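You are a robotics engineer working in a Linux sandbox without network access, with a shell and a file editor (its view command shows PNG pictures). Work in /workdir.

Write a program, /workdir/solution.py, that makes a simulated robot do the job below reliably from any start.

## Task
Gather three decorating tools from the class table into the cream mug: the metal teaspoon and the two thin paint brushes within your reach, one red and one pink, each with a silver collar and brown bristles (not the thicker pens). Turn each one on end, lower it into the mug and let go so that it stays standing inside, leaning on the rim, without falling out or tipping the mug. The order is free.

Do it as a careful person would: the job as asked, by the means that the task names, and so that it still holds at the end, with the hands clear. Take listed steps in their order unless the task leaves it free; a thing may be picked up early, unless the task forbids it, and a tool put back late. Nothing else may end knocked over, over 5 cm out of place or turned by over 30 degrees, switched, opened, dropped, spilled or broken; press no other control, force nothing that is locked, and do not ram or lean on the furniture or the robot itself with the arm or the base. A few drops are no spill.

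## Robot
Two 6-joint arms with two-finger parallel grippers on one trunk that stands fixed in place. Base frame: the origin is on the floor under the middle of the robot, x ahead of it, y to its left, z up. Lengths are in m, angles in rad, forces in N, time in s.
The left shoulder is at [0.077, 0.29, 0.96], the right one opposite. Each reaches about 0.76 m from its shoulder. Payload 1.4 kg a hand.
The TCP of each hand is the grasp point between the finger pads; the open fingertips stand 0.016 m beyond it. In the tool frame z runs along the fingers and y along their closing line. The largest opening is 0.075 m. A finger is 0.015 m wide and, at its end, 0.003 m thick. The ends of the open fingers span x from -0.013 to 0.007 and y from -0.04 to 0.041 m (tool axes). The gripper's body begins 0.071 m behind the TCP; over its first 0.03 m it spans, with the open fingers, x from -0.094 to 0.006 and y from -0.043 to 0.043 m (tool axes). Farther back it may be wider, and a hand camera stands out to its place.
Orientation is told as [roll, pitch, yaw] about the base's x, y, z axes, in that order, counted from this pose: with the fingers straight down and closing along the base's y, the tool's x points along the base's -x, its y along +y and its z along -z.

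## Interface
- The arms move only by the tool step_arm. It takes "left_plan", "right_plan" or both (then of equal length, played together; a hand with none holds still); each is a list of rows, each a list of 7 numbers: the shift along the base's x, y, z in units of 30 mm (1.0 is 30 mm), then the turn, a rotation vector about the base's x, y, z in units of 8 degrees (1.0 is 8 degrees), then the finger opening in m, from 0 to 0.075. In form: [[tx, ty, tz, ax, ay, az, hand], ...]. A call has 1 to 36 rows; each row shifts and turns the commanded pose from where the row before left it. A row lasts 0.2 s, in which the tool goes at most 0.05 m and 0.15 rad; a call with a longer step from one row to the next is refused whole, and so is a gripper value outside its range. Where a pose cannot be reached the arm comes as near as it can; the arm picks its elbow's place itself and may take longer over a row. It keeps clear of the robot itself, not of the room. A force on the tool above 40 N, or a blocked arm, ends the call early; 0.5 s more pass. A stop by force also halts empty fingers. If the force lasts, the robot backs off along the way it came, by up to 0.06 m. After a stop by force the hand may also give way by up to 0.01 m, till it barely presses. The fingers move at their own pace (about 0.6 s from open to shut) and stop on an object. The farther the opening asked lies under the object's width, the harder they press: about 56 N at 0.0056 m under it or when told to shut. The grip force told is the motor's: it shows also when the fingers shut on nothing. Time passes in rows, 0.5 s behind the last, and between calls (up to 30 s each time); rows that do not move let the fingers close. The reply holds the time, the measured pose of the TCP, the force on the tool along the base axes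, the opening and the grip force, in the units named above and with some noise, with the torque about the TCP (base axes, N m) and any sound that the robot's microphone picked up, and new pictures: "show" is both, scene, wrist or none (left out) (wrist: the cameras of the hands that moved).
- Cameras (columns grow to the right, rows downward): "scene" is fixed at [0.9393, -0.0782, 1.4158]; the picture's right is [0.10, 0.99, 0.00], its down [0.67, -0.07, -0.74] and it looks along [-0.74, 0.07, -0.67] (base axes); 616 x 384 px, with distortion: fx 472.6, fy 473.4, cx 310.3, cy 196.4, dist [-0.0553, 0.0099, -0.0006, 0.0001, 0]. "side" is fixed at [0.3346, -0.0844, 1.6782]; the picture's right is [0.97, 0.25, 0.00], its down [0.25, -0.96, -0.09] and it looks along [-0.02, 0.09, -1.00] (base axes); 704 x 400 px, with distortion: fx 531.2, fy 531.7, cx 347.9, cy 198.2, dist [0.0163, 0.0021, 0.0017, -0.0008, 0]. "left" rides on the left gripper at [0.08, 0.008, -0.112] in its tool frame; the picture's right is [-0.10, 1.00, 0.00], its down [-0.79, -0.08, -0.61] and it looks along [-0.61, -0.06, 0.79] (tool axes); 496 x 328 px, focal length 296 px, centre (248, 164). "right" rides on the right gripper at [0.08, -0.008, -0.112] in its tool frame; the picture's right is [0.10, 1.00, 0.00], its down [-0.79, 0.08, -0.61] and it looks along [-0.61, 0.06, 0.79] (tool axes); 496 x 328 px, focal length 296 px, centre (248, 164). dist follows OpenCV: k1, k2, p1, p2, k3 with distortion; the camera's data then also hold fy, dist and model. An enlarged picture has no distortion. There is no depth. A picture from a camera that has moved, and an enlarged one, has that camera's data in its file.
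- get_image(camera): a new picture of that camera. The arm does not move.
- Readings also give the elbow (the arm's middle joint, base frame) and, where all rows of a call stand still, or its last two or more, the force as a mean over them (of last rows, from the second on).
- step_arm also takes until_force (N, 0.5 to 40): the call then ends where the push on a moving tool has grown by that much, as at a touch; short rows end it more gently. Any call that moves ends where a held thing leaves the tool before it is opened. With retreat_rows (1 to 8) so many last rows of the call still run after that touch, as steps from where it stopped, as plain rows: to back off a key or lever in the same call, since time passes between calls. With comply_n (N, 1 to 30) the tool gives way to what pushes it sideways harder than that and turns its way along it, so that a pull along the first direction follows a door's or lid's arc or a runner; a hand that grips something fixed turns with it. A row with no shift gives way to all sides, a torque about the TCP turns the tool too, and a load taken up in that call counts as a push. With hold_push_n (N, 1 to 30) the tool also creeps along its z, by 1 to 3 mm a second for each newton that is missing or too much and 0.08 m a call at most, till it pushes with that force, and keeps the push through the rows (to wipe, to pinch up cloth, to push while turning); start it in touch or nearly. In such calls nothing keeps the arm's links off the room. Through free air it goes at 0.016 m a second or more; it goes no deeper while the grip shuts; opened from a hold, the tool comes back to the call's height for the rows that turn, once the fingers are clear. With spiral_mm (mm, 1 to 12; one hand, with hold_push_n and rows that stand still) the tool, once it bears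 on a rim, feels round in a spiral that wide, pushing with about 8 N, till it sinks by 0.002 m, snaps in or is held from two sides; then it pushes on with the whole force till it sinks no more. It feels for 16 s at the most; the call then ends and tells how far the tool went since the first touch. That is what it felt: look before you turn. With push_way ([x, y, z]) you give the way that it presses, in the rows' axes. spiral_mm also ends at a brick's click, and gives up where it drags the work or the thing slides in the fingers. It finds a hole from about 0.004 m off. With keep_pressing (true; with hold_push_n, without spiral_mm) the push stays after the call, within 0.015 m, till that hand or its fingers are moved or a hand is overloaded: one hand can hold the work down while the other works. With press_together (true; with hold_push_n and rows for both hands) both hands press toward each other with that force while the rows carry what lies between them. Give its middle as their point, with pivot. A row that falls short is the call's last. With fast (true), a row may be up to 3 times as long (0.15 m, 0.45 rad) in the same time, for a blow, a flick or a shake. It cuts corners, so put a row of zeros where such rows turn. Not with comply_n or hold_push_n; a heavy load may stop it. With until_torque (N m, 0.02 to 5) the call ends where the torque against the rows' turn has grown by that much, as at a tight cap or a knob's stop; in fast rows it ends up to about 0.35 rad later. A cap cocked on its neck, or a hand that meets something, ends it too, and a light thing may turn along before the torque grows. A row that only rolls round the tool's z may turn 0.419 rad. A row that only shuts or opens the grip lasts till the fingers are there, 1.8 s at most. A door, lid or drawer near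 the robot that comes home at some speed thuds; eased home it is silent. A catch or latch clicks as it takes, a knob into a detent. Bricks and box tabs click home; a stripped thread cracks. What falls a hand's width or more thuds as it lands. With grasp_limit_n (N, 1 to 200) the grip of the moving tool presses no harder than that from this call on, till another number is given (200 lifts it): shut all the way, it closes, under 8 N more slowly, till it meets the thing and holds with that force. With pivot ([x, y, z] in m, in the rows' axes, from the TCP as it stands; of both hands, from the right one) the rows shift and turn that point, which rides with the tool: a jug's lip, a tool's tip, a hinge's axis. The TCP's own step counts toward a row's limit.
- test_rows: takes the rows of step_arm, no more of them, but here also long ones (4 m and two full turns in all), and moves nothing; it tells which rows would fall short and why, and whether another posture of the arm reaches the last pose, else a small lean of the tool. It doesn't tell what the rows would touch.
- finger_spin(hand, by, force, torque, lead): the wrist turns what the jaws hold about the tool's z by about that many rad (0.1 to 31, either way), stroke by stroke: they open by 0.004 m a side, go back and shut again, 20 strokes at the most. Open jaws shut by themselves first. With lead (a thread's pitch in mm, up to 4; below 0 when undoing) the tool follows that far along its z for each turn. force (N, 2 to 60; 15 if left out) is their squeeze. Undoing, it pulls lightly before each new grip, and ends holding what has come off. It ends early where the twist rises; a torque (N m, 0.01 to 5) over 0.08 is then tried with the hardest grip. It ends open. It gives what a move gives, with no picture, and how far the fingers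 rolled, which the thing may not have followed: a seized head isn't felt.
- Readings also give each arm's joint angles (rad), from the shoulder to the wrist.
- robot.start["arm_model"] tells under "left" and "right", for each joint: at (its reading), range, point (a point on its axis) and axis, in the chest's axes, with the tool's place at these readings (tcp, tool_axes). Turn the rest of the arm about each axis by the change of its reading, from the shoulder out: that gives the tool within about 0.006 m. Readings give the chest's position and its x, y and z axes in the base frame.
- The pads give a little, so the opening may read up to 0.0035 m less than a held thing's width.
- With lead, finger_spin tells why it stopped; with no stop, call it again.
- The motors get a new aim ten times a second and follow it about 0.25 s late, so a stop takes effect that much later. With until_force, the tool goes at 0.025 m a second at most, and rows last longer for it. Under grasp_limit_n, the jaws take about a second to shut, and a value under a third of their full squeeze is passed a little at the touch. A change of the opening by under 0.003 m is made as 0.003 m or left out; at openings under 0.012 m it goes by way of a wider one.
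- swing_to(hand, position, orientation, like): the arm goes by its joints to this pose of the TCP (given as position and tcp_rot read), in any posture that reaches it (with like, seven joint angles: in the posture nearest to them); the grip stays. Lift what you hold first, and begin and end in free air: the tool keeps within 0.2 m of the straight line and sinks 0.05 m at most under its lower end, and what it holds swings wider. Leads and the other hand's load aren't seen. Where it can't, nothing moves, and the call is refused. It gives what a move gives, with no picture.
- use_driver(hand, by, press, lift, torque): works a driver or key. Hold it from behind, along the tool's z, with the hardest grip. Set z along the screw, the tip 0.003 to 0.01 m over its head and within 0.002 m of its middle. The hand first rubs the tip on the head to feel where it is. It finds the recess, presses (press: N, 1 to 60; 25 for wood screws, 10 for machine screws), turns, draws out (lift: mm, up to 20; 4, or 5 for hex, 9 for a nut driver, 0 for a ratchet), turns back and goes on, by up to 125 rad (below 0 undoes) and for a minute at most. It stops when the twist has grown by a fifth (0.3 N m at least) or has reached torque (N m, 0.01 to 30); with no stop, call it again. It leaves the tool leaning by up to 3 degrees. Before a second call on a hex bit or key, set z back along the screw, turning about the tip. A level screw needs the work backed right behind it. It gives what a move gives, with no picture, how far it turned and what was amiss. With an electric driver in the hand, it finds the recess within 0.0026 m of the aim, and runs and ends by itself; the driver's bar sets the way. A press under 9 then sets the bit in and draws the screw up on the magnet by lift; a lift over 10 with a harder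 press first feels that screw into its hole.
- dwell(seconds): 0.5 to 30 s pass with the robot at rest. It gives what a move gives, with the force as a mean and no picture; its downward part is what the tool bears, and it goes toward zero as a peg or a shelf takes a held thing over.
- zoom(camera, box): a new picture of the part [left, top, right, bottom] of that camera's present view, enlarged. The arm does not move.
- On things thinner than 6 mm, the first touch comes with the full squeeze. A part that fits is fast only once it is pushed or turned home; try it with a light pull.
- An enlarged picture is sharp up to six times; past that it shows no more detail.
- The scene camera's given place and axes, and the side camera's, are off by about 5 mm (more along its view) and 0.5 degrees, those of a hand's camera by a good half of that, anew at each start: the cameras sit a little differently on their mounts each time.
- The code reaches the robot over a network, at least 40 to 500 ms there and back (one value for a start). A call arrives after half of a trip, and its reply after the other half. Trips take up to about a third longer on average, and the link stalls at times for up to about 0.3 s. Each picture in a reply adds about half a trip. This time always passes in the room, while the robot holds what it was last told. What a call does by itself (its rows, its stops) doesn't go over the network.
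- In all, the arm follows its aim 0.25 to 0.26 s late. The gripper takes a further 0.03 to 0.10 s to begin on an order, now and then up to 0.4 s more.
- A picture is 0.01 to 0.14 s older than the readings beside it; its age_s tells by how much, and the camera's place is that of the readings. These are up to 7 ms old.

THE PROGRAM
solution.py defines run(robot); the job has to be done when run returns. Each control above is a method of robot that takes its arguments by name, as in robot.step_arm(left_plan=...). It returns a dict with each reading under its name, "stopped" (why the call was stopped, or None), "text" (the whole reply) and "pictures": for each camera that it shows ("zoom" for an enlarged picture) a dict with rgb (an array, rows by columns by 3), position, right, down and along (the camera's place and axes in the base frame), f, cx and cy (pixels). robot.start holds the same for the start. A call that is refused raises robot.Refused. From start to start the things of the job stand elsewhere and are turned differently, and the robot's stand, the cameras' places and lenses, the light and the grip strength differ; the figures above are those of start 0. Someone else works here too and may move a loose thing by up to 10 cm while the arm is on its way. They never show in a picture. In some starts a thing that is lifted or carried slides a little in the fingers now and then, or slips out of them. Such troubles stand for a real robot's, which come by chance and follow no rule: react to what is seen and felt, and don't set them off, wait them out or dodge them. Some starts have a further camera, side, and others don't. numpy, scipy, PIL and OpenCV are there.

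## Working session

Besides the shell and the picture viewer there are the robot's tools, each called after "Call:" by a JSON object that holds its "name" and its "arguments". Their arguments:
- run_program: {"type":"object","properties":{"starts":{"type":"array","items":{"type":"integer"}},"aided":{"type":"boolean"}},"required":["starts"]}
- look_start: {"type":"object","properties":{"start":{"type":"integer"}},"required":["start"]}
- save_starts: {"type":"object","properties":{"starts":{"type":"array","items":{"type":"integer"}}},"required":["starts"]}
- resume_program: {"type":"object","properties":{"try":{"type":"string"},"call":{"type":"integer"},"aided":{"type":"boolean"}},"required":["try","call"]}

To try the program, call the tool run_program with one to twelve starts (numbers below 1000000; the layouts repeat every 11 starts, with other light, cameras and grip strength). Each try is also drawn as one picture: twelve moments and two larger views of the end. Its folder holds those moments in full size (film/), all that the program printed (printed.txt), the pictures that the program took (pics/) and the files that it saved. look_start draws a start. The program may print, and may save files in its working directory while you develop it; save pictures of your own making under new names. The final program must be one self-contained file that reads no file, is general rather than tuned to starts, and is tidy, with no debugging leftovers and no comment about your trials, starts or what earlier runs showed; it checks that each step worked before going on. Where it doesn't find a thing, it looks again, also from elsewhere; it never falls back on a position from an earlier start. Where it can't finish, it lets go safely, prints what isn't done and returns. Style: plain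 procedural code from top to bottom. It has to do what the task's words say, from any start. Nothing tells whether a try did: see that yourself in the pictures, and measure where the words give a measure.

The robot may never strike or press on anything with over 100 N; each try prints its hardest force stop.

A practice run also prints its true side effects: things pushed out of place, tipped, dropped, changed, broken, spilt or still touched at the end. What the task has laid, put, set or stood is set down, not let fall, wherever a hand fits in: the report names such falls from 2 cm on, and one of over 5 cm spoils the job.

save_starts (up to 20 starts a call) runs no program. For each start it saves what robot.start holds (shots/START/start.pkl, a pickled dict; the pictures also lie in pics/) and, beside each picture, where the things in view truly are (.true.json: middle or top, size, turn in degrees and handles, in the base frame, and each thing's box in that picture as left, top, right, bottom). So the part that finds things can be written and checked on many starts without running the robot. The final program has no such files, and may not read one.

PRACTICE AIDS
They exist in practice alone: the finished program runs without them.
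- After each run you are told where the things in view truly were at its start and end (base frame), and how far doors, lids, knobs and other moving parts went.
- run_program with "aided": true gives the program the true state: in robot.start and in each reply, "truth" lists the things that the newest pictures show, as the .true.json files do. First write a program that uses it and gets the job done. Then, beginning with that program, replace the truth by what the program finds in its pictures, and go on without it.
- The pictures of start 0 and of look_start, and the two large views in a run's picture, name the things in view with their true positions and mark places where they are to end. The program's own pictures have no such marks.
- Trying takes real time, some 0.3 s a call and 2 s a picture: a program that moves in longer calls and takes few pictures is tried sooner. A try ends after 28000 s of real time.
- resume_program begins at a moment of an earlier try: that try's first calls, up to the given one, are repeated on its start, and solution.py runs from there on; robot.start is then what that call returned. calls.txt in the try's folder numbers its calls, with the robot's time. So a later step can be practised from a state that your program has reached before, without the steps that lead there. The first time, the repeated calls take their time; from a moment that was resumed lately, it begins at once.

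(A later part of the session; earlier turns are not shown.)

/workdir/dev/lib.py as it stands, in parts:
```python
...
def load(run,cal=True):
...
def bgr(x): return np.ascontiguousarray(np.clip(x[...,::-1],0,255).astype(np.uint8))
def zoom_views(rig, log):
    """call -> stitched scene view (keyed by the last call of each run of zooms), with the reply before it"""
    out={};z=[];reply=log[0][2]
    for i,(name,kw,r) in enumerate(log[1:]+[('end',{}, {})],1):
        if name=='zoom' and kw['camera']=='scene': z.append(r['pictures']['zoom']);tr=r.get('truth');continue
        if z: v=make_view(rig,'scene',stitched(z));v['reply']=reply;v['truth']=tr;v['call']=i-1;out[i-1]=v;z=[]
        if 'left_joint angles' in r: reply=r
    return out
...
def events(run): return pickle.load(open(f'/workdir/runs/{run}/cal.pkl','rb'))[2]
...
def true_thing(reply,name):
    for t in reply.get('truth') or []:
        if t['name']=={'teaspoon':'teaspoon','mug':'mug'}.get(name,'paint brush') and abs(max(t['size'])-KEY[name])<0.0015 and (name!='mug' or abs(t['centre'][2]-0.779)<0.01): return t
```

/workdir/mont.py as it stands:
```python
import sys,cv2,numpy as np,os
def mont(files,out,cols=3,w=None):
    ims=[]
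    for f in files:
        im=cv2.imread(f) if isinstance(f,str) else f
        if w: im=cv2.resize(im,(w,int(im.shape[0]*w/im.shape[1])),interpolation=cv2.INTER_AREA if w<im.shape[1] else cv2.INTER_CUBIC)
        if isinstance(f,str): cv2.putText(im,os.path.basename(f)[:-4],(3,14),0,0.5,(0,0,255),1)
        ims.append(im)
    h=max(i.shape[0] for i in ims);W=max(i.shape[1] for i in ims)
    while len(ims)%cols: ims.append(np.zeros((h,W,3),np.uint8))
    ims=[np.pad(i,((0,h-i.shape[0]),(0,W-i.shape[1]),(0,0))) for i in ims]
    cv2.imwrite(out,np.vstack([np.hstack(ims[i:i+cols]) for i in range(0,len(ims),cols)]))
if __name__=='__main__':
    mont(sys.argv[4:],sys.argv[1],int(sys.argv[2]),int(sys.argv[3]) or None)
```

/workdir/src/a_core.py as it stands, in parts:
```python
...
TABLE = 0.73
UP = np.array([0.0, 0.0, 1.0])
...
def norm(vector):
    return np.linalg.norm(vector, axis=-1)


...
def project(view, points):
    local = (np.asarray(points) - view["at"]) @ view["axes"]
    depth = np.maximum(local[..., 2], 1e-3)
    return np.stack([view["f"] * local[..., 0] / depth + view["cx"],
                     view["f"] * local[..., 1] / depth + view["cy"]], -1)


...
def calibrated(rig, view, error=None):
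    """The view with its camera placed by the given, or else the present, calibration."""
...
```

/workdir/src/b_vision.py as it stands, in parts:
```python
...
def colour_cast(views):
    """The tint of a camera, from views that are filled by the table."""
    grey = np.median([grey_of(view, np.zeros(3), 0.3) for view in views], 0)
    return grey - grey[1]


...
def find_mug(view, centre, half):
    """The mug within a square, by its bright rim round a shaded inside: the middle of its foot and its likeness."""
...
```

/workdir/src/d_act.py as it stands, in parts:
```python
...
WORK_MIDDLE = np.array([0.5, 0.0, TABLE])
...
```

Call:
{"name": "run_program", "arguments": {"starts": [37,38,41,42,44,46], "aided": true}}

```text
start 37: the program ran to its end; ended at 514 s after 219 calls; force stops 0; side effects: none; picture: runs/015_start37/film.png
truly, at the start (base frame, m): paint brush middle [0.298, 0.215, 0.733], turned 13.0 degrees; desk mug top [0.427, -0.043, 0.739], turned 70.0 degrees; paint brush middle [0.372, 0.072, 0.733], turned 51.0 degrees; teaspoon middle [0.523, -0.142, 0.739], turned -66.0 degrees; mug middle [0.433, -0.026, 0.779], turned 70.0 degrees; work mat middle [0.537, -0.066, 0.731], turned 45.0 degrees; dusting pouch middle [0.335, 0.353, 0.78], turned 125.0 degrees; fluted pastry cutter middle [0.391, 0.312, 0.748], turned 45.0 degrees; large round pastry cutter middle [0.469, 0.266, 0.745], turned 45.0 degrees; cornflour pot middle [0.335, 0.353, 0.749], turned 45.0 degrees; wooden rolling pin middle [0.629, 0.022, 0.743], turned 125.0 degrees; white paper sheet middle [0.142, 0.323, 0.73], its own corners [[0.17, 0.166, 0.73], [0.3, 0.304, 0.73], [0.115, 0.48, 0.73], [-0.015, 0.342, 0.73]], 100% lying open; dusting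 pouch middle [0.617, 0.152, 0.774], turned 85.0 degrees; glass ramekin middle [0.557, 0.303, 0.749], turned 45.0 degrees; cornflour pot middle [0.617, 0.152, 0.749], turned 45.0 degrees; buttercream tub lid middle [0.467, 0.424, 0.772], turned 145.0 degrees
truly, at the end (base frame, m): paint brush middle [0.426, -0.061, 0.805], turned -49.0 degrees; desk mug top [0.428, -0.042, 0.739], turned 70.0 degrees; paint brush middle [0.43, -0.05, 0.8], turned 23.0 degrees; teaspoon middle [0.446, -0.052, 0.811], turned -47.0 degrees; cupcake box lid middle [0.266, 0.518, 0.793], turned to -0.0 degrees (shut 0.0, open 125.0); plain cupcake middle [0.259, 0.574, 0.763], turned -145.0 degrees; plain cupcake middle [0.202, 0.519, 0.763], turned 138.0 degrees; cupcake box middle [0.258, 0.518, 0.765], turned 44.0 degrees; plain cupcake middle [0.314, 0.517, 0.763], turned 9.0 degrees; plain cupcake middle [0.257, 0.462, 0.763], turned -68.0 degrees; large mint fondant bag middle [0.011, 0.677, 0.74], turned 135.0 degrees; wooden rolling pin middle [0.001, 0.473, 0.743], turned 49.0 degrees; dusting pouch middle [0.335, 0.353, 0.78], turned 125.0 degrees; gel pen middle [0.463, 0.605, 0.735], turned 37.0 degrees; bottle photo prop middle [0.306, 0.82, 0.732], turned 41.0 degrees; dusting pouch middle [-0.018, 0.842, 0.776], turned 165.0 degrees
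truly, parts that move: cupcake box lid turns from 0 (shut) to 125 (open) degrees: -0 at the start, -0 to -0 on the way, -0 at the end
S0.59
The teaspoon: it slipped out on the way to the mug.
The teaspoon: it was not found on the table.
teas r bowl t24 r-2 h0.47 n0.53 o27.4 DROP@17 z130 S0.24 . W0.21 . W0.23 . . . . . . . . . . . T2:0.22 S0.24 S0.92
The red brush: it was not found on the table.
red  l collar t24 r-4 h0.92 n0.88 o4.0 m2 held0.83 d3 o4.0 m1 held0.83 d3 o4.0 m1 m0 T2:0.19 R2:0.14 S0.38 S0.38 . . . . . . . . . . . . T2:0.19 R2:0.29 S0.38 S0.89
The teaspoon and both brushes stand in the mug.
pink l collar t-10 r0 h0.85 n0.55 o4.6 m0 held0.62 d3 o4.6 m0 held0.63 d5 o4.6 m1 m1 T2:0.12 R2:0.23 P2:0.51
cpu 79.6

start 38: the program ran to its end; ended at 87 s after 39 calls; force stops 0; side effects: none; picture: runs/015_start38/film.png
truly, at the start (base frame, m): paint brush middle [0.339, 0.177, 0.733], turned 56.0 degrees; desk mug top [0.531, -0.013, 0.739], turned -118.0 degrees; paint brush middle [0.474, 0.175, 0.733], turned -70.0 degrees; teaspoon middle [0.646, -0.146, 0.739], turned -175.0 degrees; mug middle [0.523, -0.029, 0.779], turned -118.0 degrees; dusting pouch middle [0.406, 0.353, 0.78], turned 125.0 degrees; white paper sheet middle [0.213, 0.323, 0.73], its own corners [[0.24, 0.166, 0.73], [0.371, 0.304, 0.73], [0.186, 0.48, 0.73], [0.055, 0.342, 0.73]], 100% lying open; fluted pastry cutter middle [0.462, 0.312, 0.748], turned 45.0 degrees; cornflour pot middle [0.406, 0.353, 0.749], turned 45.0 degrees; large round pastry cutter middle [0.54, 0.267, 0.745], turned 45.0 degrees; work mat middle [0.608, -0.066, 0.731], turned 45.0 degrees; plain cupcake middle [0.327, 0.462, 0.763], turned -68.0 degrees; buttercream tub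 lid middle [0.538, 0.425, 0.772], turned 145.0 degrees; cupcake box lid middle [0.336, 0.518, 0.793], turned to -0.0 degrees (shut 0.0, open 125.0); glass ramekin middle [0.627, 0.304, 0.749], turned 45.0 degrees; dusting pouch middle [0.687, 0.152, 0.774], turned 85.0 degrees
truly, at the end (base frame, m): paint brush middle [0.339, 0.177, 0.733], turned 56.0 degrees; desk mug top [0.531, -0.013, 0.739], turned -118.0 degrees; paint brush middle [0.474, 0.175, 0.733], turned -70.0 degrees; teaspoon middle [0.646, -0.146, 0.739], turned -175.0 degrees; cupcake box lid middle [0.336, 0.518, 0.793], turned to -0.0 degrees (shut 0.0, open 125.0); plain cupcake middle [0.273, 0.519, 0.763], turned 138.0 degrees; plain cupcake middle [0.33, 0.574, 0.763], turned -145.0 degrees; cupcake box middle [0.329, 0.518, 0.765], turned 44.0 degrees; plain cupcake middle [0.327, 0.462, 0.763], turned -68.0 degrees; plain cupcake middle [0.384, 0.517, 0.763], turned 9.0 degrees; dusting pouch middle [0.406, 0.353, 0.78], turned 125.0 degrees; white paper sheet middle [0.213, 0.323, 0.73], its own corners [[0.24, 0.166, 0.73], [0.371, 0.304, 0.73], [0.186, 0.48, 0.73], [0.055, 0.342, 0.73]], 100% lying open
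truly, parts that move: cupcake box lid turns from 0 (shut) to 125 (open) degrees: -0 at the start, -0 to -0 on the way, -0 at the end
Not done: the cameras could not be matched with each other, so nothing was touched.
. . NOCAL left NOCAL right
cpu 3.6

start 41: the program ran to its end; ended at 302 s after 192 calls; force stops 0; side effects: none; picture: runs/015_start41/film.png
truly, at the start (base frame, m): paint brush middle [0.262, 0.193, 0.733], turned 60.0 degrees; desk mug top [0.417, -0.061, 0.739], turned 134.0 degrees; paint brush middle [0.37, 0.17, 0.733], turned -177.0 degrees; teaspoon middle [0.575, -0.1, 0.739], turned 65.0 degrees; dusting pouch middle [0.335, 0.353, 0.78], turned 125.0 degrees; fluted pastry cutter middle [0.391, 0.312, 0.748], turned 45.0 degrees; large round pastry cutter middle [0.469, 0.266, 0.745], turned 45.0 degrees; cornflour pot middle [0.335, 0.353, 0.749], turned 45.0 degrees; mug middle [0.405, -0.048, 0.779], turned 134.0 degrees; buttercream tub lid middle [0.467, 0.424, 0.772], turned 145.0 degrees; glass ramekin middle [0.557, 0.303, 0.749], turned 45.0 degrees; dusting pouch middle [0.617, 0.152, 0.774], turned 85.0 degrees; white paper sheet middle [0.142, 0.323, 0.73], its own corners [[0.17, 0.166, 0.73], [0.3, 0.304, 0.73], [0.115, 0.48, 0.73], [-0.015, 0.342, 0.73]], 100% lying open; buttercream tub middle [0.467, 0.424, 0.751], turned 145.0 degrees; plain cupcake middle [0.257, 0.462, 0.763], turned -68.0 degrees; cornflour pot middle [0.617, 0.152, 0.749], turned 45.0 degrees
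truly, at the end (base frame, m): paint brush middle [0.425, -0.072, 0.805], turned -87.0 degrees; desk mug top [0.42, -0.062, 0.739], turned 135.0 degrees; paint brush middle [0.418, -0.072, 0.794], turned 121.0 degrees; teaspoon middle [0.438, -0.075, 0.803], turned 154.0 degrees; cupcake box lid middle [0.266, 0.518, 0.793], turned to -0.0 degrees (shut 0.0, open 125.0); plain cupcake middle [0.259, 0.574, 0.763], turned -145.0 degrees; plain cupcake middle [0.202, 0.519, 0.763], turned 138.0 degrees; cupcake box middle [0.258, 0.518, 0.765], turned 44.0 degrees; plain cupcake middle [0.314, 0.517, 0.763], turned 9.0 degrees; plain cupcake middle [0.257, 0.462, 0.763], turned -68.0 degrees; large mint fondant bag middle [0.011, 0.677, 0.74], turned 135.0 degrees; dusting pouch middle [0.335, 0.354, 0.78], turned 125.0 degrees; wooden rolling pin middle [0.001, 0.473, 0.743], turned 49.0 degrees; gel pen middle [0.463, 0.605, 0.735], turned 37.0 degrees; bottle photo prop middle [0.306, 0.82, 0.732], turned 41.0 degrees; cornflour pot middle [0.335, 0.354, 0.749], turned 45.0 degrees
truly, parts that move: cupcake box lid turns from 0 (shut) to 125 (open) degrees: -0 at the start, -0 to -0 on the way, -0 at the end
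S0.80
The teaspoon: it slipped out on the way to the mug.
teas r handle t31 r0 h0.47 n0.39 o7.2 DROP@9 z111 S0.67
teas r handle t38 r1 h0.39 n0.29 o7.5 m5 held0.24 d6 o7.4 m0 held0.24 d10 o7.4 m0 m0 T2:0.13 S0.92
red  l tail t-10 r0 h0.90 n0.50 o2.9 m0 held0.83 d6 o2.9 m0 held0.60 d1 o2.9 m1 m1 T2:0.17 R2:0.54 S0.35 S0.85
The teaspoon and both brushes stand in the mug.
pink l collar t-10 r8 h0.76 n0.52 o3.6 m1 held0.89 d8 o3.6 m1 held0.88 d3 o3.6 m0 m0 T2:0.16 R2:0.37 P2:0.39 S0.40
cpu 64.9

start 42: the program ran to its end; ended at 299 s after 203 calls; force stops 0; side effects: none; picture: runs/015_start42/film.png
truly, at the start (base frame, m): paint brush middle [0.492, 0.172, 0.733], turned -28.0 degrees; desk mug top [0.521, -0.108, 0.739], turned 3.0 degrees; paint brush middle [0.585, 0.023, 0.733], turned -161.0 degrees; teaspoon middle [0.627, -0.235, 0.739], turned 88.0 degrees; mug middle [0.539, -0.107, 0.779], turned 3.0 degrees; work mat middle [0.583, -0.176, 0.731], turned 0.0 degrees; wooden rolling pin middle [0.71, -0.179, 0.743], turned 80.0 degrees; white paper sheet middle [0.579, 0.378, 0.73], its own corners [[0.487, 0.248, 0.73], [0.677, 0.253, 0.73], [0.671, 0.508, 0.73], [0.481, 0.503, 0.73]], 100% lying open; wooden rolling pin middle [0.585, 0.584, 0.743], turned 4.0 degrees; mobile phone middle [0.556, 0.662, 0.734], turned 4.0 degrees; yellow fondant bag middle [0.797, -0.219, 0.74], turned 2.0 degrees
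truly, at the end (base frame, m): paint brush middle [0.518, -0.097, 0.804], turned -50.0 degrees; desk mug top [0.525, -0.105, 0.739], turned 4.0 degrees; paint brush middle [0.519, -0.087, 0.797], turned 170.0 degrees; teaspoon middle [0.53, -0.094, 0.799], turned 0.0 degrees
truly, parts that move: plain cupcake box lid turns from 0 (shut) to 125 (open) degrees: 143.2 at the start, 143.2 to 143.2 on the way, 143.2 at the end; cupcake box lid turns from 0 (shut) to 125 (open) degrees: -0 at the start, -0 to -0 on the way, -0 at the end
S0.76
The teaspoon: it had to be laid down nearer first.
teas r neck t10 r14 h0.55 n0.56 o4.8 DROP@17 z138 S0.69
teas r bowl t24 r2 h0.58 n0.53 o27.4 m4 held0.30 d16 o27.4 m1 held0.35 d4 o27.4 m0 m1 T2:0.13 S0.25 S0.90
The red brush: it no longer lay where it had been seen.
red  r collar t31 r-4 h0.85 n0.08 h0.00 S0.94
red  l collar t31 r-16 h0.85 n0.87 o3.7 m1 held0.95 d4 o3.7 m0 held0.97 d1 o3.7 m0 m1 T2:0.20 S0.25 R2:0.46 S0.38 S0.90
The teaspoon and both brushes stand in the mug.
pink l tail t31 r0 h0.68 n0.63 o3.0 m1 held0.91 d3 o3.0 m1 held0.89 d2 o3.0 m12 m11 held0.82 d11 o3.0 m0 held0.84 d2 o3.0 m0 m1 T2:0.15 S0.23 R2:0.29 P2:0.39
cpu 62.0

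start 44: the program ran to its end; ended at 284 s after 176 calls; force stops 0; side effects: none; picture: runs/015_start44/film.png
truly, at the start (base frame, m): paint brush middle [0.29, 0.136, 0.733], turned 59.0 degrees; desk mug top [0.428, -0.025, 0.739], turned 20.0 degrees; paint brush middle [0.397, 0.128, 0.733], turned 47.0 degrees; teaspoon middle [0.532, -0.138, 0.739], turned 7.0 degrees; mug middle [0.445, -0.019, 0.779], turned 20.0 degrees; work mat middle [0.537, -0.066, 0.731], turned 45.0 degrees; dusting pouch middle [0.335, 0.353, 0.78], turned 125.0 degrees; fluted pastry cutter middle [0.391, 0.312, 0.748], turned 45.0 degrees; large round pastry cutter middle [0.469, 0.266, 0.745], turned 45.0 degrees; cornflour pot middle [0.335, 0.353, 0.749], turned 45.0 degrees; wooden rolling pin middle [0.629, 0.022, 0.743], turned 125.0 degrees; white paper sheet middle [0.142, 0.323, 0.73], its own corners [[0.17, 0.166, 0.73], [0.3, 0.304, 0.73], [0.115, 0.48, 0.73], [-0.015, 0.342, 0.73]], 100% lying open; dusting pouch middle [0.617, 0.152, 0.774], turned 85.0 degrees; glass ramekin middle [0.557, 0.303, 0.749], turned 45.0 degrees; buttercream tub lid middle [0.467, 0.424, 0.772], turned 145.0 degrees; cornflour pot middle [0.617, 0.152, 0.749], turned 45.0 degrees
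truly, at the end (base frame, m): paint brush middle [0.437, -0.013, 0.803], turned 55.0 degrees; desk mug top [0.429, -0.024, 0.739], turned 21.0 degrees; paint brush middle [0.433, -0.006, 0.8], turned -118.0 degrees; teaspoon middle [0.455, -0.02, 0.805], turned 166.0 degrees; cupcake box lid middle [0.266, 0.518, 0.793], turned to -0.0 degrees (shut 0.0, open 125.0); plain cupcake middle [0.259, 0.574, 0.763], turned -145.0 degrees; plain cupcake middle [0.202, 0.519, 0.763], turned 138.0 degrees; cupcake box middle [0.258, 0.518, 0.765], turned 44.0 degrees; plain cupcake middle [0.314, 0.517, 0.763], turned 9.0 degrees; plain cupcake middle [0.257, 0.462, 0.763], turned -68.0 degrees; large mint fondant bag middle [0.011, 0.677, 0.74], turned 135.0 degrees; dusting pouch middle [0.335, 0.353, 0.78], turned 125.0 degrees; wooden rolling pin middle [0.001, 0.473, 0.743], turned 49.0 degrees; gel pen middle [0.463, 0.605, 0.735], turned 37.0 degrees; bottle photo prop middle [0.306, 0.82, 0.732], turned 41.0 degrees
truly, parts that move: cupcake box lid turns from 0 (shut) to 125 (open) degrees: -0 at the start, -0 to -0 on the way, -0 at the end
S0.64
The teaspoon: it slipped out on the way to the mug.
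teas r handle t31 r1 h0.46 n0.49 o7.3 DROP@9 z118 S0.60
teas l handle t-10 r4 h0.63 n0.24 o6.7 m2 held0.37 d3 o6.7 m0 held0.31 d11 o6.7 m0 m1 T2:0.14 S0.33 S0.93
red  r tail t24 r3 h0.80 n0.69 o3.1 m1 held0.85 d5 o3.1 m0 held0.75 d4 o3.1 m1 m4 T2:0.17 S0.33 R2:0.49 S0.41 S0.93
The teaspoon and both brushes stand in the mug.
pink l collar t24 r-4 h0.94 n0.82 o3.9 m1 held0.74 d6 o3.9 m1 held0.76 d5 o3.9 m0 m0 T2:0.17 S0.33 R2:0.23 P2:0.36
cpu 55.6

start 46: the program ran to its end; ended at 359 s after 229 calls; force stops 1, the hardest at 40 N; side effects: none; picture: runs/015_start46/film.png
truly, at the start (base frame, m): paint brush middle [0.64, 0.139, 0.733], turned 89.0 degrees; desk mug top [0.448, 0.021, 0.739], turned -45.0 degrees; paint brush middle [0.535, 0.17, 0.733], turned -156.0 degrees; teaspoon middle [0.346, -0.149, 0.739], turned -173.0 degrees; work mat middle [0.429, -0.113, 0.731], turned -45.0 degrees; mug middle [0.461, 0.009, 0.779], turned -45.0 degrees; wooden rolling pin middle [0.517, -0.205, 0.743], turned 35.0 degrees; yellow fondant bag middle [0.55, -0.294, 0.74], turned -43.0 degrees; dusting pouch middle [0.647, -0.192, 0.774], turned -5.0 degrees; cornflour pot middle [0.647, -0.192, 0.749], turned -45.0 degrees
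truly, at the end (base frame, m): paint brush middle [0.45, 0.026, 0.817], turned 87.0 degrees; desk mug top [0.449, 0.024, 0.739], turned -45.0 degrees; paint brush middle [0.446, 0.034, 0.795], turned 66.0 degrees; teaspoon middle [0.461, 0.016, 0.798], turned 121.0 degrees; plain cupcake box lid middle [0.375, -0.578, 0.862], turned to 142.9 degrees (shut 0.0, open 125.0); plain cupcake middle [0.346, -0.689, 0.763], turned -45.0 degrees; plain cupcake middle [0.348, -0.768, 0.763], turned 109.0 degrees; plain cupcake box middle [0.386, -0.728, 0.765], turned 2.0 degrees; plain cupcake middle [0.425, -0.687, 0.763], turned 32.0 degrees
truly, parts that move: plain cupcake box lid turns from 0 (shut) to 125 (open) degrees: 143.2 at the start, 142.9 to 143.2 on the way, 142.9 at the end; cupcake box lid turns from 0 (shut) to 125 (open) degrees: -0 at the start, -0 to -0 on the way, -0 at the end
S0.54
The teaspoon: it slipped out on the way to the mug.
The teaspoon: it was not found on the table.
teas r handle t-10 r0 h0.64 n0.17 o7.0 DROP@18 z122 S0.28 . . . . . . . . . . . . T2:0.19 S0.28 S0.95
   [call 128 step_arm stopped: stopped in row 1 (left hand): the force on the tool passed its limit at 40 N (the readings are from after the stop); the commanded pose is now the measured one]
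The red brush: the fingers did not close squarely on it.
red  l collar t31 r-4 h0.81 n0.79 o4.7 S0.92
red  l collar t31 r-4 h0.89 n0.88 o4.0 m1 held0.94 d6 o4.0 m1 held0.94 d2 o4.0 m0 m1 T2:0.14 S0.27 R2:0.61 S0.39 S0.93
The teaspoon and both brushes stand in the mug.
pink l collar t24 r16 h0.88 n0.88 o4.0 m1 held0.83 d10 o3.7 m0 held0.85 d2 o3.7 m0 m1 T2:0.13 S0.28 R2:0.47 P2:0.18
cpu 72.7
```

```bash
cd /workdir; python3 - <<'EOF'
exec(open('dev/lib.py').read())
rig,views,log=load('015_start38')
s=rig['survey'];print(s['rgb'].shape,colour_cast([s]),find_mug(s,WORK_MIDDLE,0.55))
ims=[bgr(v['rgb']) for v in views if not v['zoom']]
a=cv2.resize(bgr(s['rgb']),None,fx=0.62,fy=0.62,interpolation=cv2.INTER_AREA);cv2.imwrite('v/a.png',a)
mont([cv2.resize(i,None,fx=0.6,fy=0.6,interpolation=cv2.INTER_AREA) for i in ims],'v/m.png',5)
EOF
```

```text
(714, 1268, 3) [ 0.035  0.    -0.056] (None, 0.0)
```

View /workdir/v/a.png

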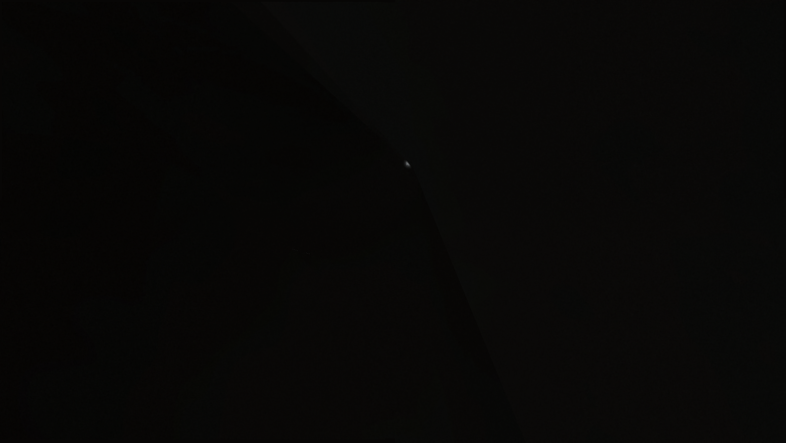

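View /workdir/v/m.png

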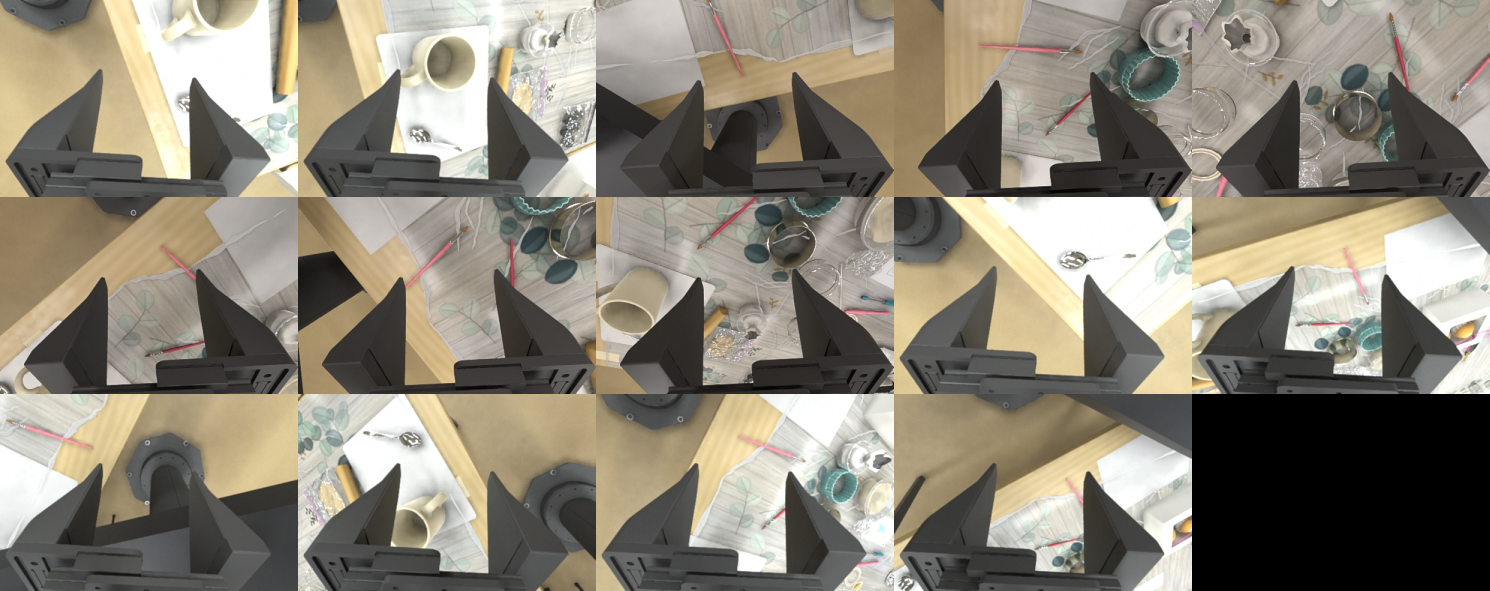

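```bash
cd /workdir && python3 - <<'EOF'
exec(open('dev/lib.py').read())
rig,views,log=load('015_start38')
st=log[0][2];print(list(st['pictures']))
for k,p in st['pictures'].items(): print(k,np.round(p['position'],3),np.round(p['along'],2),p['rgb'].shape,p['rgb'].mean())
ims=[cv2.resize(bgr(p['rgb']),(462,288)) for p in st['pictures'].values()]
ims+=[cv2.resize(bgr(v['rgb']),(462,288)) for v in views if v['zoom']][:9:2]
mont(ims,'v/m.png',3)
for s in range(20):
    st=pickle.load(open(f'shots/{s}/start.pkl','rb'));print(s,np.round(st['pictures']['scene']['position'],2),'side' in st['pictures'],end='; ')
EOF
head -20 runs/015_start38/calls.txt | cut -c1-150
```

```text
['scene', 'right', 'left', 'side']
scene [ 0.155 -0.618  1.323] [ 0.37  0.76 -0.54] (384, 616, 3) 137.41322967397187
right [ 0.236 -0.111  1.096] [ 0.6   0.06 -0.8 ] (328, 496, 3) 180.42133613624443
left [0.224 0.146 1.111] [ 0.61 -0.07 -0.79] (328, 496, 3) 122.52997967479675
side [ 0.558 -0.181  1.678] [-0.17  0.22 -0.96] (400, 704, 3) 123.31772135416666
0 [ 0.94 -0.08  1.42] True; 1 [ 0.9  -0.18  1.4 ] True; 2 [0.88 0.28 1.58] True; 3 [0.97 0.08 1.51] True; 4 [0.86 0.03 1.51] True; 5 [0.99 0.41 1.34] True; 6 [ 0.94 -0.2   1.49] True; 7 [0.16 0.56 1.65] True; 8 [ 0.79 -0.48  1.3 ] True; 9 [ 0.85 -0.26  1.63] True; 10 [ 0.9  -0.04  1.57] True; 11 [ 0.95 -0.15  1.39] True; 12 [0.71 0.49 1.39] True; 13 [ 0.95 -0.2   1.49] True; 14 [ 1.06 -0.13  1.44] True; 15 [ 1.   -0.06  1.35] True; 16 [ 0.89 -0.15  1.55] True; 17 [ 1.06 -0.02  1.41] True; 18 [ 1.15 -0.2   1.44] True; 19 [0.82 0.1  1.51] True; 1 3.8 s step_arm
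2 7.6 s step_arm
3 7.8 s zoom
4 8.1 s zoom
5 8.4 s zoom
6 8.7 s zoom
7 9.0 s zoom
8 9.3 s zoom
9 13.6 s step_arm
10 14.5 s step_arm
11 16.0 s step_arm
12 16.9 s step_arm
13 21.4 s step_arm
14 28.0 s step_arm
15 28.9 s step_arm
16 33.2 s step_arm
17 34.1 s step_arm
18 38.6 s step_arm
19 39.5 s step_arm
20 42.9 s step_arm
```

View /workdir/v/m.png

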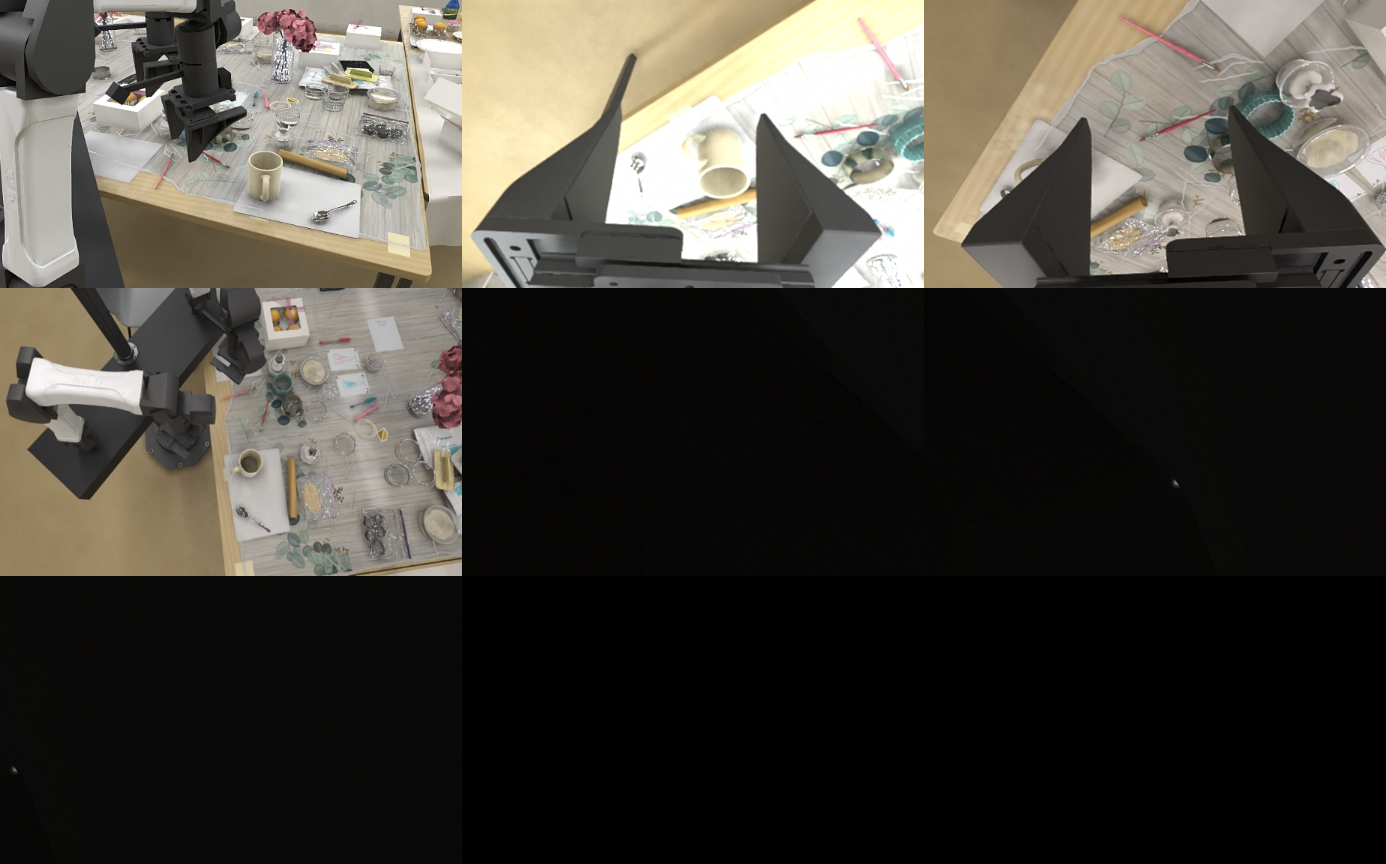

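Call:
{"name": "save_starts", "arguments": {"starts": [100,101,102,103,104,105,106,107,108,109,110,111,112,113,114,115,116,117,118,119]}}

```text
shots/100: start.pkl, pics/000_scene.true.json, pics/000_right.true.json, pics/000_left.true.json, pics/000_side.true.json
shots/101: start.pkl, pics/000_scene.true.json, pics/000_right.true.json, pics/000_left.true.json, pics/000_side.true.json
shots/102: start.pkl, pics/000_scene.true.json, pics/000_right.true.json, pics/000_left.true.json, pics/000_side.true.json
shots/103: start.pkl, pics/000_scene.true.json, pics/000_right.true.json, pics/000_left.true.json, pics/000_side.true.json
shots/104: start.pkl, pics/000_scene.true.json, pics/000_right.true.json, pics/000_left.true.json, pics/000_side.true.json
shots/105: start.pkl, pics/000_scene.true.json, pics/000_right.true.json, pics/000_left.true.json, pics/000_side.true.json
shots/106: start.pkl, pics/000_scene.true.json, pics/000_right.true.json, pics/000_left.true.json, pics/000_side.true.json
shots/107: start.pkl, pics/000_scene.true.json, pics/000_right.true.json, pics/000_left.true.json, pics/000_side.true.json
shots/108: start.pkl, pics/000_scene.true.json, pics/000_right.true.json, pics/000_left.true.json, pics/000_side.true.json
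shots/109: start.pkl, pics/000_scene.true.json, pics/000_right.true.json, pics/000_left.true.json, pics/000_side.true.json
shots/110: start.pkl, pics/000_scene.true.json, pics/000_right.true.json, pics/000_left.true.json, pics/000_side.true.json
shots/111: start.pkl, pics/000_scene.true.json, pics/000_right.true.json, pics/000_left.true.json, pics/000_side.true.json
shots/112: start.pkl, pics/000_scene.true.json, pics/000_right.true.json, pics/000_left.true.json, pics/000_side.true.json
shots/113: start.pkl, pics/000_scene.true.json, pics/000_right.true.json, pics/000_left.true.json, pics/000_side.true.json
shots/114: start.pkl, pics/000_scene.true.json, pics/000_right.true.json, pics/000_left.true.json, pics/000_side.true.json
shots/115: start.pkl, pics/000_scene.true.json, pics/000_right.true.json, pics/000_left.true.json, pics/000_side.true.json
shots/116: start.pkl, pics/000_scene.true.json, pics/000_right.true.json, pics/000_left.true.json, pics/000_side.true.json
shots/117: start.pkl, pics/000_scene.true.json, pics/000_right.true.json, pics/000_left.true.json, pics/000_side.true.json
shots/118: start.pkl, pics/000_scene.true.json, pics/000_right.true.json, pics/000_left.true.json, pics/000_side.true.json
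shots/119: start.pkl, pics/000_scene.true.json, pics/000_right.true.json, pics/000_left.true.json, pics/000_side.true.json
```

Call:
{"name": "save_starts", "arguments": {"starts": [120,121,122,123,124,125,126,127,128,129,130,131,132,133,134,135,136,137,138,139]}}

```text
shots/120: start.pkl, pics/000_scene.true.json, pics/000_right.true.json, pics/000_left.true.json, pics/000_side.true.json
shots/121: start.pkl, pics/000_scene.true.json, pics/000_right.true.json, pics/000_left.true.json, pics/000_side.true.json
shots/122: start.pkl, pics/000_scene.true.json, pics/000_right.true.json, pics/000_left.true.json, pics/000_side.true.json
shots/123: start.pkl, pics/000_scene.true.json, pics/000_right.true.json, pics/000_left.true.json, pics/000_side.true.json
shots/124: start.pkl, pics/000_scene.true.json, pics/000_right.true.json, pics/000_left.true.json, pics/000_side.true.json
shots/125: start.pkl, pics/000_scene.true.json, pics/000_right.true.json, pics/000_left.true.json, pics/000_side.true.json
shots/126: start.pkl, pics/000_scene.true.json, pics/000_right.true.json, pics/000_left.true.json, pics/000_side.true.json
shots/127: start.pkl, pics/000_scene.true.json, pics/000_right.true.json, pics/000_left.true.json, pics/000_side.true.json
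shots/128: start.pkl, pics/000_scene.true.json, pics/000_right.true.json, pics/000_left.true.json, pics/000_side.true.json
shots/129: start.pkl, pics/000_scene.true.json, pics/000_right.true.json, pics/000_left.true.json, pics/000_side.true.json
shots/130: start.pkl, pics/000_scene.true.json, pics/000_right.true.json, pics/000_left.true.json, pics/000_side.true.json
shots/131: start.pkl, pics/000_scene.true.json, pics/000_right.true.json, pics/000_left.true.json, pics/000_side.true.json
shots/132: start.pkl, pics/000_scene.true.json, pics/000_right.true.json, pics/000_left.true.json, pics/000_side.true.json
shots/133: start.pkl, pics/000_scene.true.json, pics/000_right.true.json, pics/000_left.true.json, pics/000_side.true.json
shots/134: start.pkl, pics/000_scene.true.json, pics/000_right.true.json, pics/000_left.true.json, pics/000_side.true.json
shots/135: start.pkl, pics/000_scene.true.json, pics/000_right.true.json, pics/000_left.true.json, pics/000_side.true.json
shots/136: start.pkl, pics/000_scene.true.json, pics/000_right.true.json, pics/000_left.true.json, pics/000_side.true.json
shots/137: start.pkl, pics/000_scene.true.json, pics/000_right.true.json, pics/000_left.true.json, pics/000_side.true.json
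shots/138: start.pkl, pics/000_scene.true.json, pics/000_right.true.json, pics/000_left.true.json, pics/000_side.true.json
shots/139: start.pkl, pics/000_scene.true.json, pics/000_right.true.json, pics/000_left.true.json, pics/000_side.true.json
```

Call:
{"name": "save_starts", "arguments": {"starts": [140,141,142,143,144,145,146,147,148,149,150,151,152,153,154,155,156,157,158,159]}}

```text
shots/140: start.pkl, pics/000_scene.true.json, pics/000_right.true.json, pics/000_left.true.json, pics/000_side.true.json
shots/141: start.pkl, pics/000_scene.true.json, pics/000_right.true.json, pics/000_left.true.json, pics/000_side.true.json
shots/142: start.pkl, pics/000_scene.true.json, pics/000_right.true.json, pics/000_left.true.json, pics/000_side.true.json
shots/143: start.pkl, pics/000_scene.true.json, pics/000_right.true.json, pics/000_left.true.json, pics/000_side.true.json
shots/144: start.pkl, pics/000_scene.true.json, pics/000_right.true.json, pics/000_left.true.json, pics/000_side.true.json
shots/145: start.pkl, pics/000_scene.true.json, pics/000_right.true.json, pics/000_left.true.json, pics/000_side.true.json
shots/146: start.pkl, pics/000_scene.true.json, pics/000_right.true.json, pics/000_left.true.json, pics/000_side.true.json
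shots/147: start.pkl, pics/000_scene.true.json, pics/000_right.true.json, pics/000_left.true.json, pics/000_side.true.json
shots/148: start.pkl, pics/000_scene.true.json, pics/000_right.true.json, pics/000_left.true.json, pics/000_side.true.json
shots/149: start.pkl, pics/000_scene.true.json, pics/000_right.true.json, pics/000_left.true.json, pics/000_side.true.json
shots/150: start.pkl, pics/000_scene.true.json, pics/000_right.true.json, pics/000_left.true.json, pics/000_side.true.json
shots/151: start.pkl, pics/000_scene.true.json, pics/000_right.true.json, pics/000_left.true.json, pics/000_side.true.json
shots/152: start.pkl, pics/000_scene.true.json, pics/000_right.true.json, pics/000_left.true.json, pics/000_side.true.json
shots/153: start.pkl, pics/000_scene.true.json, pics/000_right.true.json, pics/000_left.true.json, pics/000_side.true.json
shots/154: start.pkl, pics/000_scene.true.json, pics/000_right.true.json, pics/000_left.true.json, pics/000_side.true.json
shots/155: start.pkl, pics/000_scene.true.json, pics/000_right.true.json, pics/000_left.true.json, pics/000_side.true.json
shots/156: start.pkl, pics/000_scene.true.json, pics/000_right.true.json, pics/000_left.true.json, pics/000_side.true.json
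shots/157: start.pkl, pics/000_scene.true.json, pics/000_right.true.json, pics/000_left.true.json, pics/000_side.true.json
shots/158: start.pkl, pics/000_scene.true.json, pics/000_right.true.json, pics/000_left.true.json, pics/000_side.true.json
shots/159: start.pkl, pics/000_scene.true.json, pics/000_right.true.json, pics/000_left.true.json, pics/000_side.true.json
```

```bash
cd /workdir && cat > t38.py <<'EOF'
exec(open('dev/lib.py').read())
S={}
for f in glob.glob('shots/*/start.pkl'): S[int(f.split('/')[1])]=pickle.load(open(f,'rb'))
for f in glob.glob('runs/01[0-9]_*/log.pkl'):
    s=int(f.split('start')[1].split('/')[0])
    if s not in S: S[s]=pickle.load(open(f,'rb'))[0][2]
for st in S.values(): st.pop('truth',None)
pickle.dump(S,open('dev/starts.pkl','wb'))
rows=[]
for s,st in S.items():
    p=st['pictures']['scene'];c=np.array(p['position']);a=np.array(p['along']);t=c+a*(TABLE-c[2])/a[2];d=c-t
    rows.append((np.degrees(np.arctan2(d[1],d[0])),np.degrees(np.arcsin(-a[2])),norm(d),s,c,t,p['f'],'side' in st['pictures']))
A=np.array([r[:3] for r in rows]);print(len(A),'az',np.sort(A[:,0]).round().astype(int));print('el',np.percentile(A[:,1],[0,10,50,90,100]),'dist',np.percentile(A[:,2],[0,10,50,90,100]),'side',sum(r[7] for r in rows),'f',np.percentile([r[6] for r in rows],[0,50,100]))
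odd=sorted([r for r in rows if abs(r[0])>60],key=lambda r:r[0])
for r in odd: print(r[3],'L',r[3]%11,'az %.0f el %.0f'%r[:2],r[4])
ims=[]
for r in odd: im=cv2.resize(bgr(S[r[3]]['pictures']['scene']['rgb']),(308,192),interpolation=cv2.INTER_AREA);cv2.putText(im,'%d az%.0f'%(r[3],r[0]),(3,14),0,0.5,(0,0,255),2);ims.append(im)
mont(ims,'v/m.png',5)
EOF
python3 t38.py
```

```text
106 az [-116  -95  -87  -78  -72  -47  -46  -43  -40  -38  -36  -36  -34  -33  -33  -25  -24  -24  -22  -22  -20  -19  -19  -19  -18  -17  -16  -14  -13  -13  -13  -13  -12  -11  -10   -9   -9   -8   -7
   -7   -6   -6   -6   -5   -5   -5   -5   -5   -5   -4   -4   -3   -2   -1   -1    0    1    2    2    2    4    4    4    5    6    7    7    8    9   10   11   11   12   16   16   18   19   20
   21   21   22   22   22   23   24   26   26   27   28   33   36   44   45   46   47   49   49   50   52   53   59   63   67   79   84  118]
el [31.534 34.708 43.892 54.311 60.054] dist [0.943 0.972 1.025 1.343 1.782] side 106 f [315.7 492.6 492.6]
38 L 5 az -116 el 33 [ 0.155 -0.619  1.323]
113 L 3 az -95 el 60 [ 0.425 -0.348  1.596]
143 L 0 az -87 el 41 [ 0.372 -0.61   1.364]
107 L 8 az -78 el 36 [ 0.542 -0.906  1.522]
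126 L 5 az -72 el 52 [ 0.571 -0.512  1.498]
27 L 5 az 63 el 50 [0.744 0.751 1.751]
137 L 5 az 67 el 38 [0.632 0.664 1.358]
140 L 8 az 79 el 53 [0.482 0.733 1.787]
20 L 9 az 84 el 46 [0.486 0.673 1.554]
7 L 7 az 118 el 57 [0.161 0.563 1.647]
```

View /workdir/v/m.png

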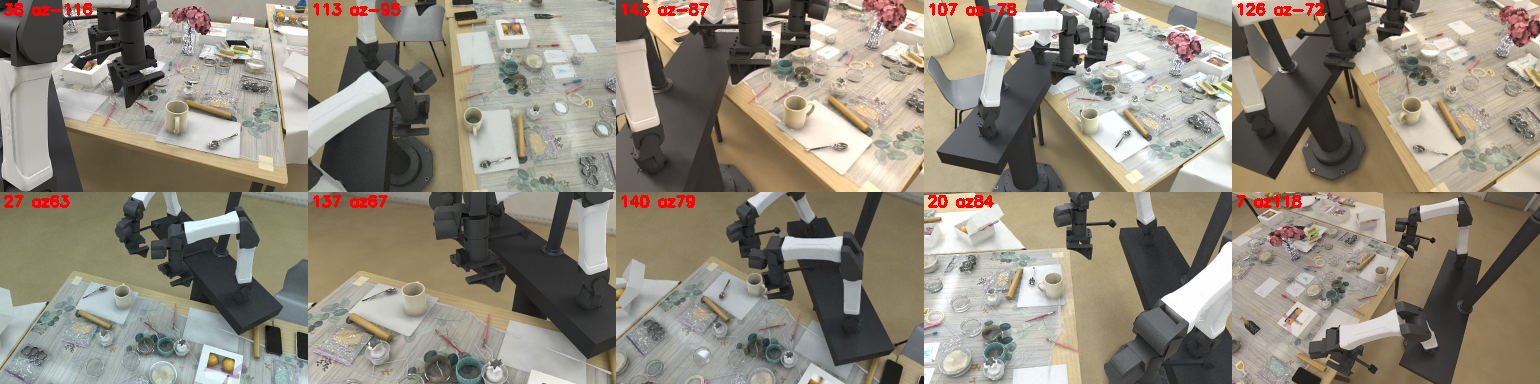

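```bash
cd /workdir; cat calls.py; python3 calls.py 015_start46 118 132; python3 - <<'EOF'
exec(open('dev/lib.py').read())
rig,views,log=load('015_start46');Z=zoom_views(rig,log);V={v['call']:v for v in views if not v['zoom']};out=[]
E=[e for e in events('015_start46') if e['tag'] in('watch','above','scene')][-5:]
for e in E:
    rig['error']=e['error'];v=calibrated(rig,Z.get(e['call']) or V[e['call']]);c=project(v,e['mug']+0.1*UP);h=v['f']*0.085/norm(e['mug']+0.1*UP-v['at'])
    out.append(cv2.warpAffine(bgr(v['rgb']),np.array([[150/h,0,150-c[0]*150/h],[0,150/h,150-c[1]*150/h]]),(300,300),flags=cv2.INTER_CUBIC))
    print(e['tag'],e['call'],true_thing(log[e['call']][2],'pink brush'))
mont(out,'v/m.png',5)
EOF
```

```text
import sys;exec(open('dev/lib.py').read())
run=sys.argv[1];rig,views,log=load(run)
for i in range(int(sys.argv[2]),int(sys.argv[3])+1):
    n,kw,r=log[i]
    if n!='step_arm': continue
    hand='left' if 'left_plan' in kw else 'right';rows=np.array(kw[hand+'_plan']);rig['reply']=r;q=true_joints(rig,hand);p,R=tool_pose(hand,q);o=r[hand+'_opening']
    tips=[placed(p,R,finger_points(o,s))[:,2].min()-TABLE for s in(1,-1)]
    print(i,hand[0],len(rows),(rows[:,:3].sum(0)*30).round(1),[k for k in kw if 'plan' not in k],'tcp',p,'tips',np.round(np.array(tips)*1000,1),'F',np.round(r[hand+'_ft_force']),'o%.1f'%(o*1000),'q',np.degrees(q).round(),'STOP' if r['stopped'] else '')
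118 l 1 [0. 0. 0.] ['show'] tcp [0.441 0.138 0.826] tips [75.8 81.9] F [-0.  1.  2.] o75.0 q [-27.  26. 112.  20.  69.  49.] 
119 l 4 [ 55.3  19.3 -59.6] [] tcp [0.495 0.16  0.768] tips [20.5 22.4] F [-3.  1.  3.] o24.5 q [-21.  40. 104.  11.  70.  43.] 
120 l 1 [ 1.1 -1.3 -3.1] [] tcp [0.495 0.159 0.764] tips [16.2 18.3] F [-3.  0.  2.] o24.5 q [-21.  41. 104.  10.  71.  43.] 
121 l 1 [0. 0. 0.] ['show'] tcp [0.495 0.159 0.764] tips [16.2 18.3] F [-3. -0.  1.] o24.5 q [-21.  41. 104.  10.  71.  43.] 
122 l 3 [  0.3   1.  -12.9] [] tcp [0.499 0.159 0.752] tips [4.4 6.7] F [ 2. -2.  2.] o24.5 q [-21.  43. 104.   7.  71.  43.] 
123 l 5 [0. 0. 0.] ['hold_push_n', 'push_way'] tcp [0.499 0.158 0.747] tips [-1.4  1. ] F [-3.  1.  6.] o24.5 q [-21.  43. 104.   6.  71.  42.] 
124 l 3 [0. 0. 4.] [] tcp [0.5   0.158 0.747] tips [-0.6  1.8] F [-3.  0.  4.] o24.5 q [-21.  43. 104.   6.  71.  42.] 
125 l 2 [0. 0. 0.] [] tcp [0.498 0.161 0.747] tips [-0.5  0.7] F [-1.  1.  6.] o15.0 q [-21.  43. 104.   7.  70.  42.] 
126 l 5 [0. 0. 0.] ['hold_push_n', 'push_way'] tcp [0.498 0.161 0.747] tips [-0.5  0.7] F [-2.  0.  7.] o15.0 q [-21.  43. 104.   7.  70.  42.] 
127 l 3 [0. 0. 4.] [] tcp [0.498 0.161 0.747] tips [-0.5  0.7] F [-2.  0.  4.] o15.0 q [-21.  43. 104.   7.  70.  42.] 
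128 l 2 [0. 0. 0.] [] tcp [0.497 0.166 0.749] tips [2.  2.4] F [ 1. -0.  0.] o4.7 q [-21.  43. 104.   8.  70.  42.] STOP
129 l 2 [0. 0. 0.] [] tcp [0.497 0.165 0.748] tips [0.7 2.2] F [ 1. -0. -1.] o23.8 q [-21.  43. 104.   8.  70.  42.] 
130 l 3 [ 0.2 -0.1 69.3] [] tcp [0.494 0.166 0.81 ] tips [62.2 63.5] F [ 4. -1. -3.] o23.8 q [-21.  35. 101.  20.  70.  42.] 
131 l 17 [-295.6  447.3  293. ] [] tcp [0.186 0.604 1.11 ] tips [362.8 363.7] F [ 1.  2. -0.] o74.7 q [68. -5. 83. 66. 90.  1.] 
watch 206 {'name': 'paint brush', 'centre': [0.449, 0.03, 0.918], 'size': [0.156, 0.007, 0.007], 'yaw': 79.0, 'tilt': 86, 'foot_top_z': [0.84, 0.996]}
watch 209 {'name': 'paint brush', 'centre': [0.449, 0.029, 0.871], 'size': [0.156, 0.007, 0.007], 'yaw': 79.0, 'tilt': 86, 'foot_top_z': [0.793, 0.949]}
watch 212 {'name': 'paint brush', 'centre': [0.45, 0.026, 0.828], 'size': [0.156, 0.007, 0.007], 'yaw': 82.0, 'tilt': 86, 'foot_top_z': [0.75, 0.906]}
above 216 {'name': 'paint brush', 'centre': [0.45, 0.026, 0.817], 'size': [0.156, 0.007, 0.007], 'yaw': 87.0, 'tilt': 85, 'foot_top_z': [0.738, 0.895]}
scene 229 {'name': 'paint brush', 'centre': [0.45, 0.026, 0.817], 'size': [0.156, 0.007, 0.007], 'yaw': 87.0, 'tilt': 85, 'foot_top_z': [0.738, 0.895]}
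```

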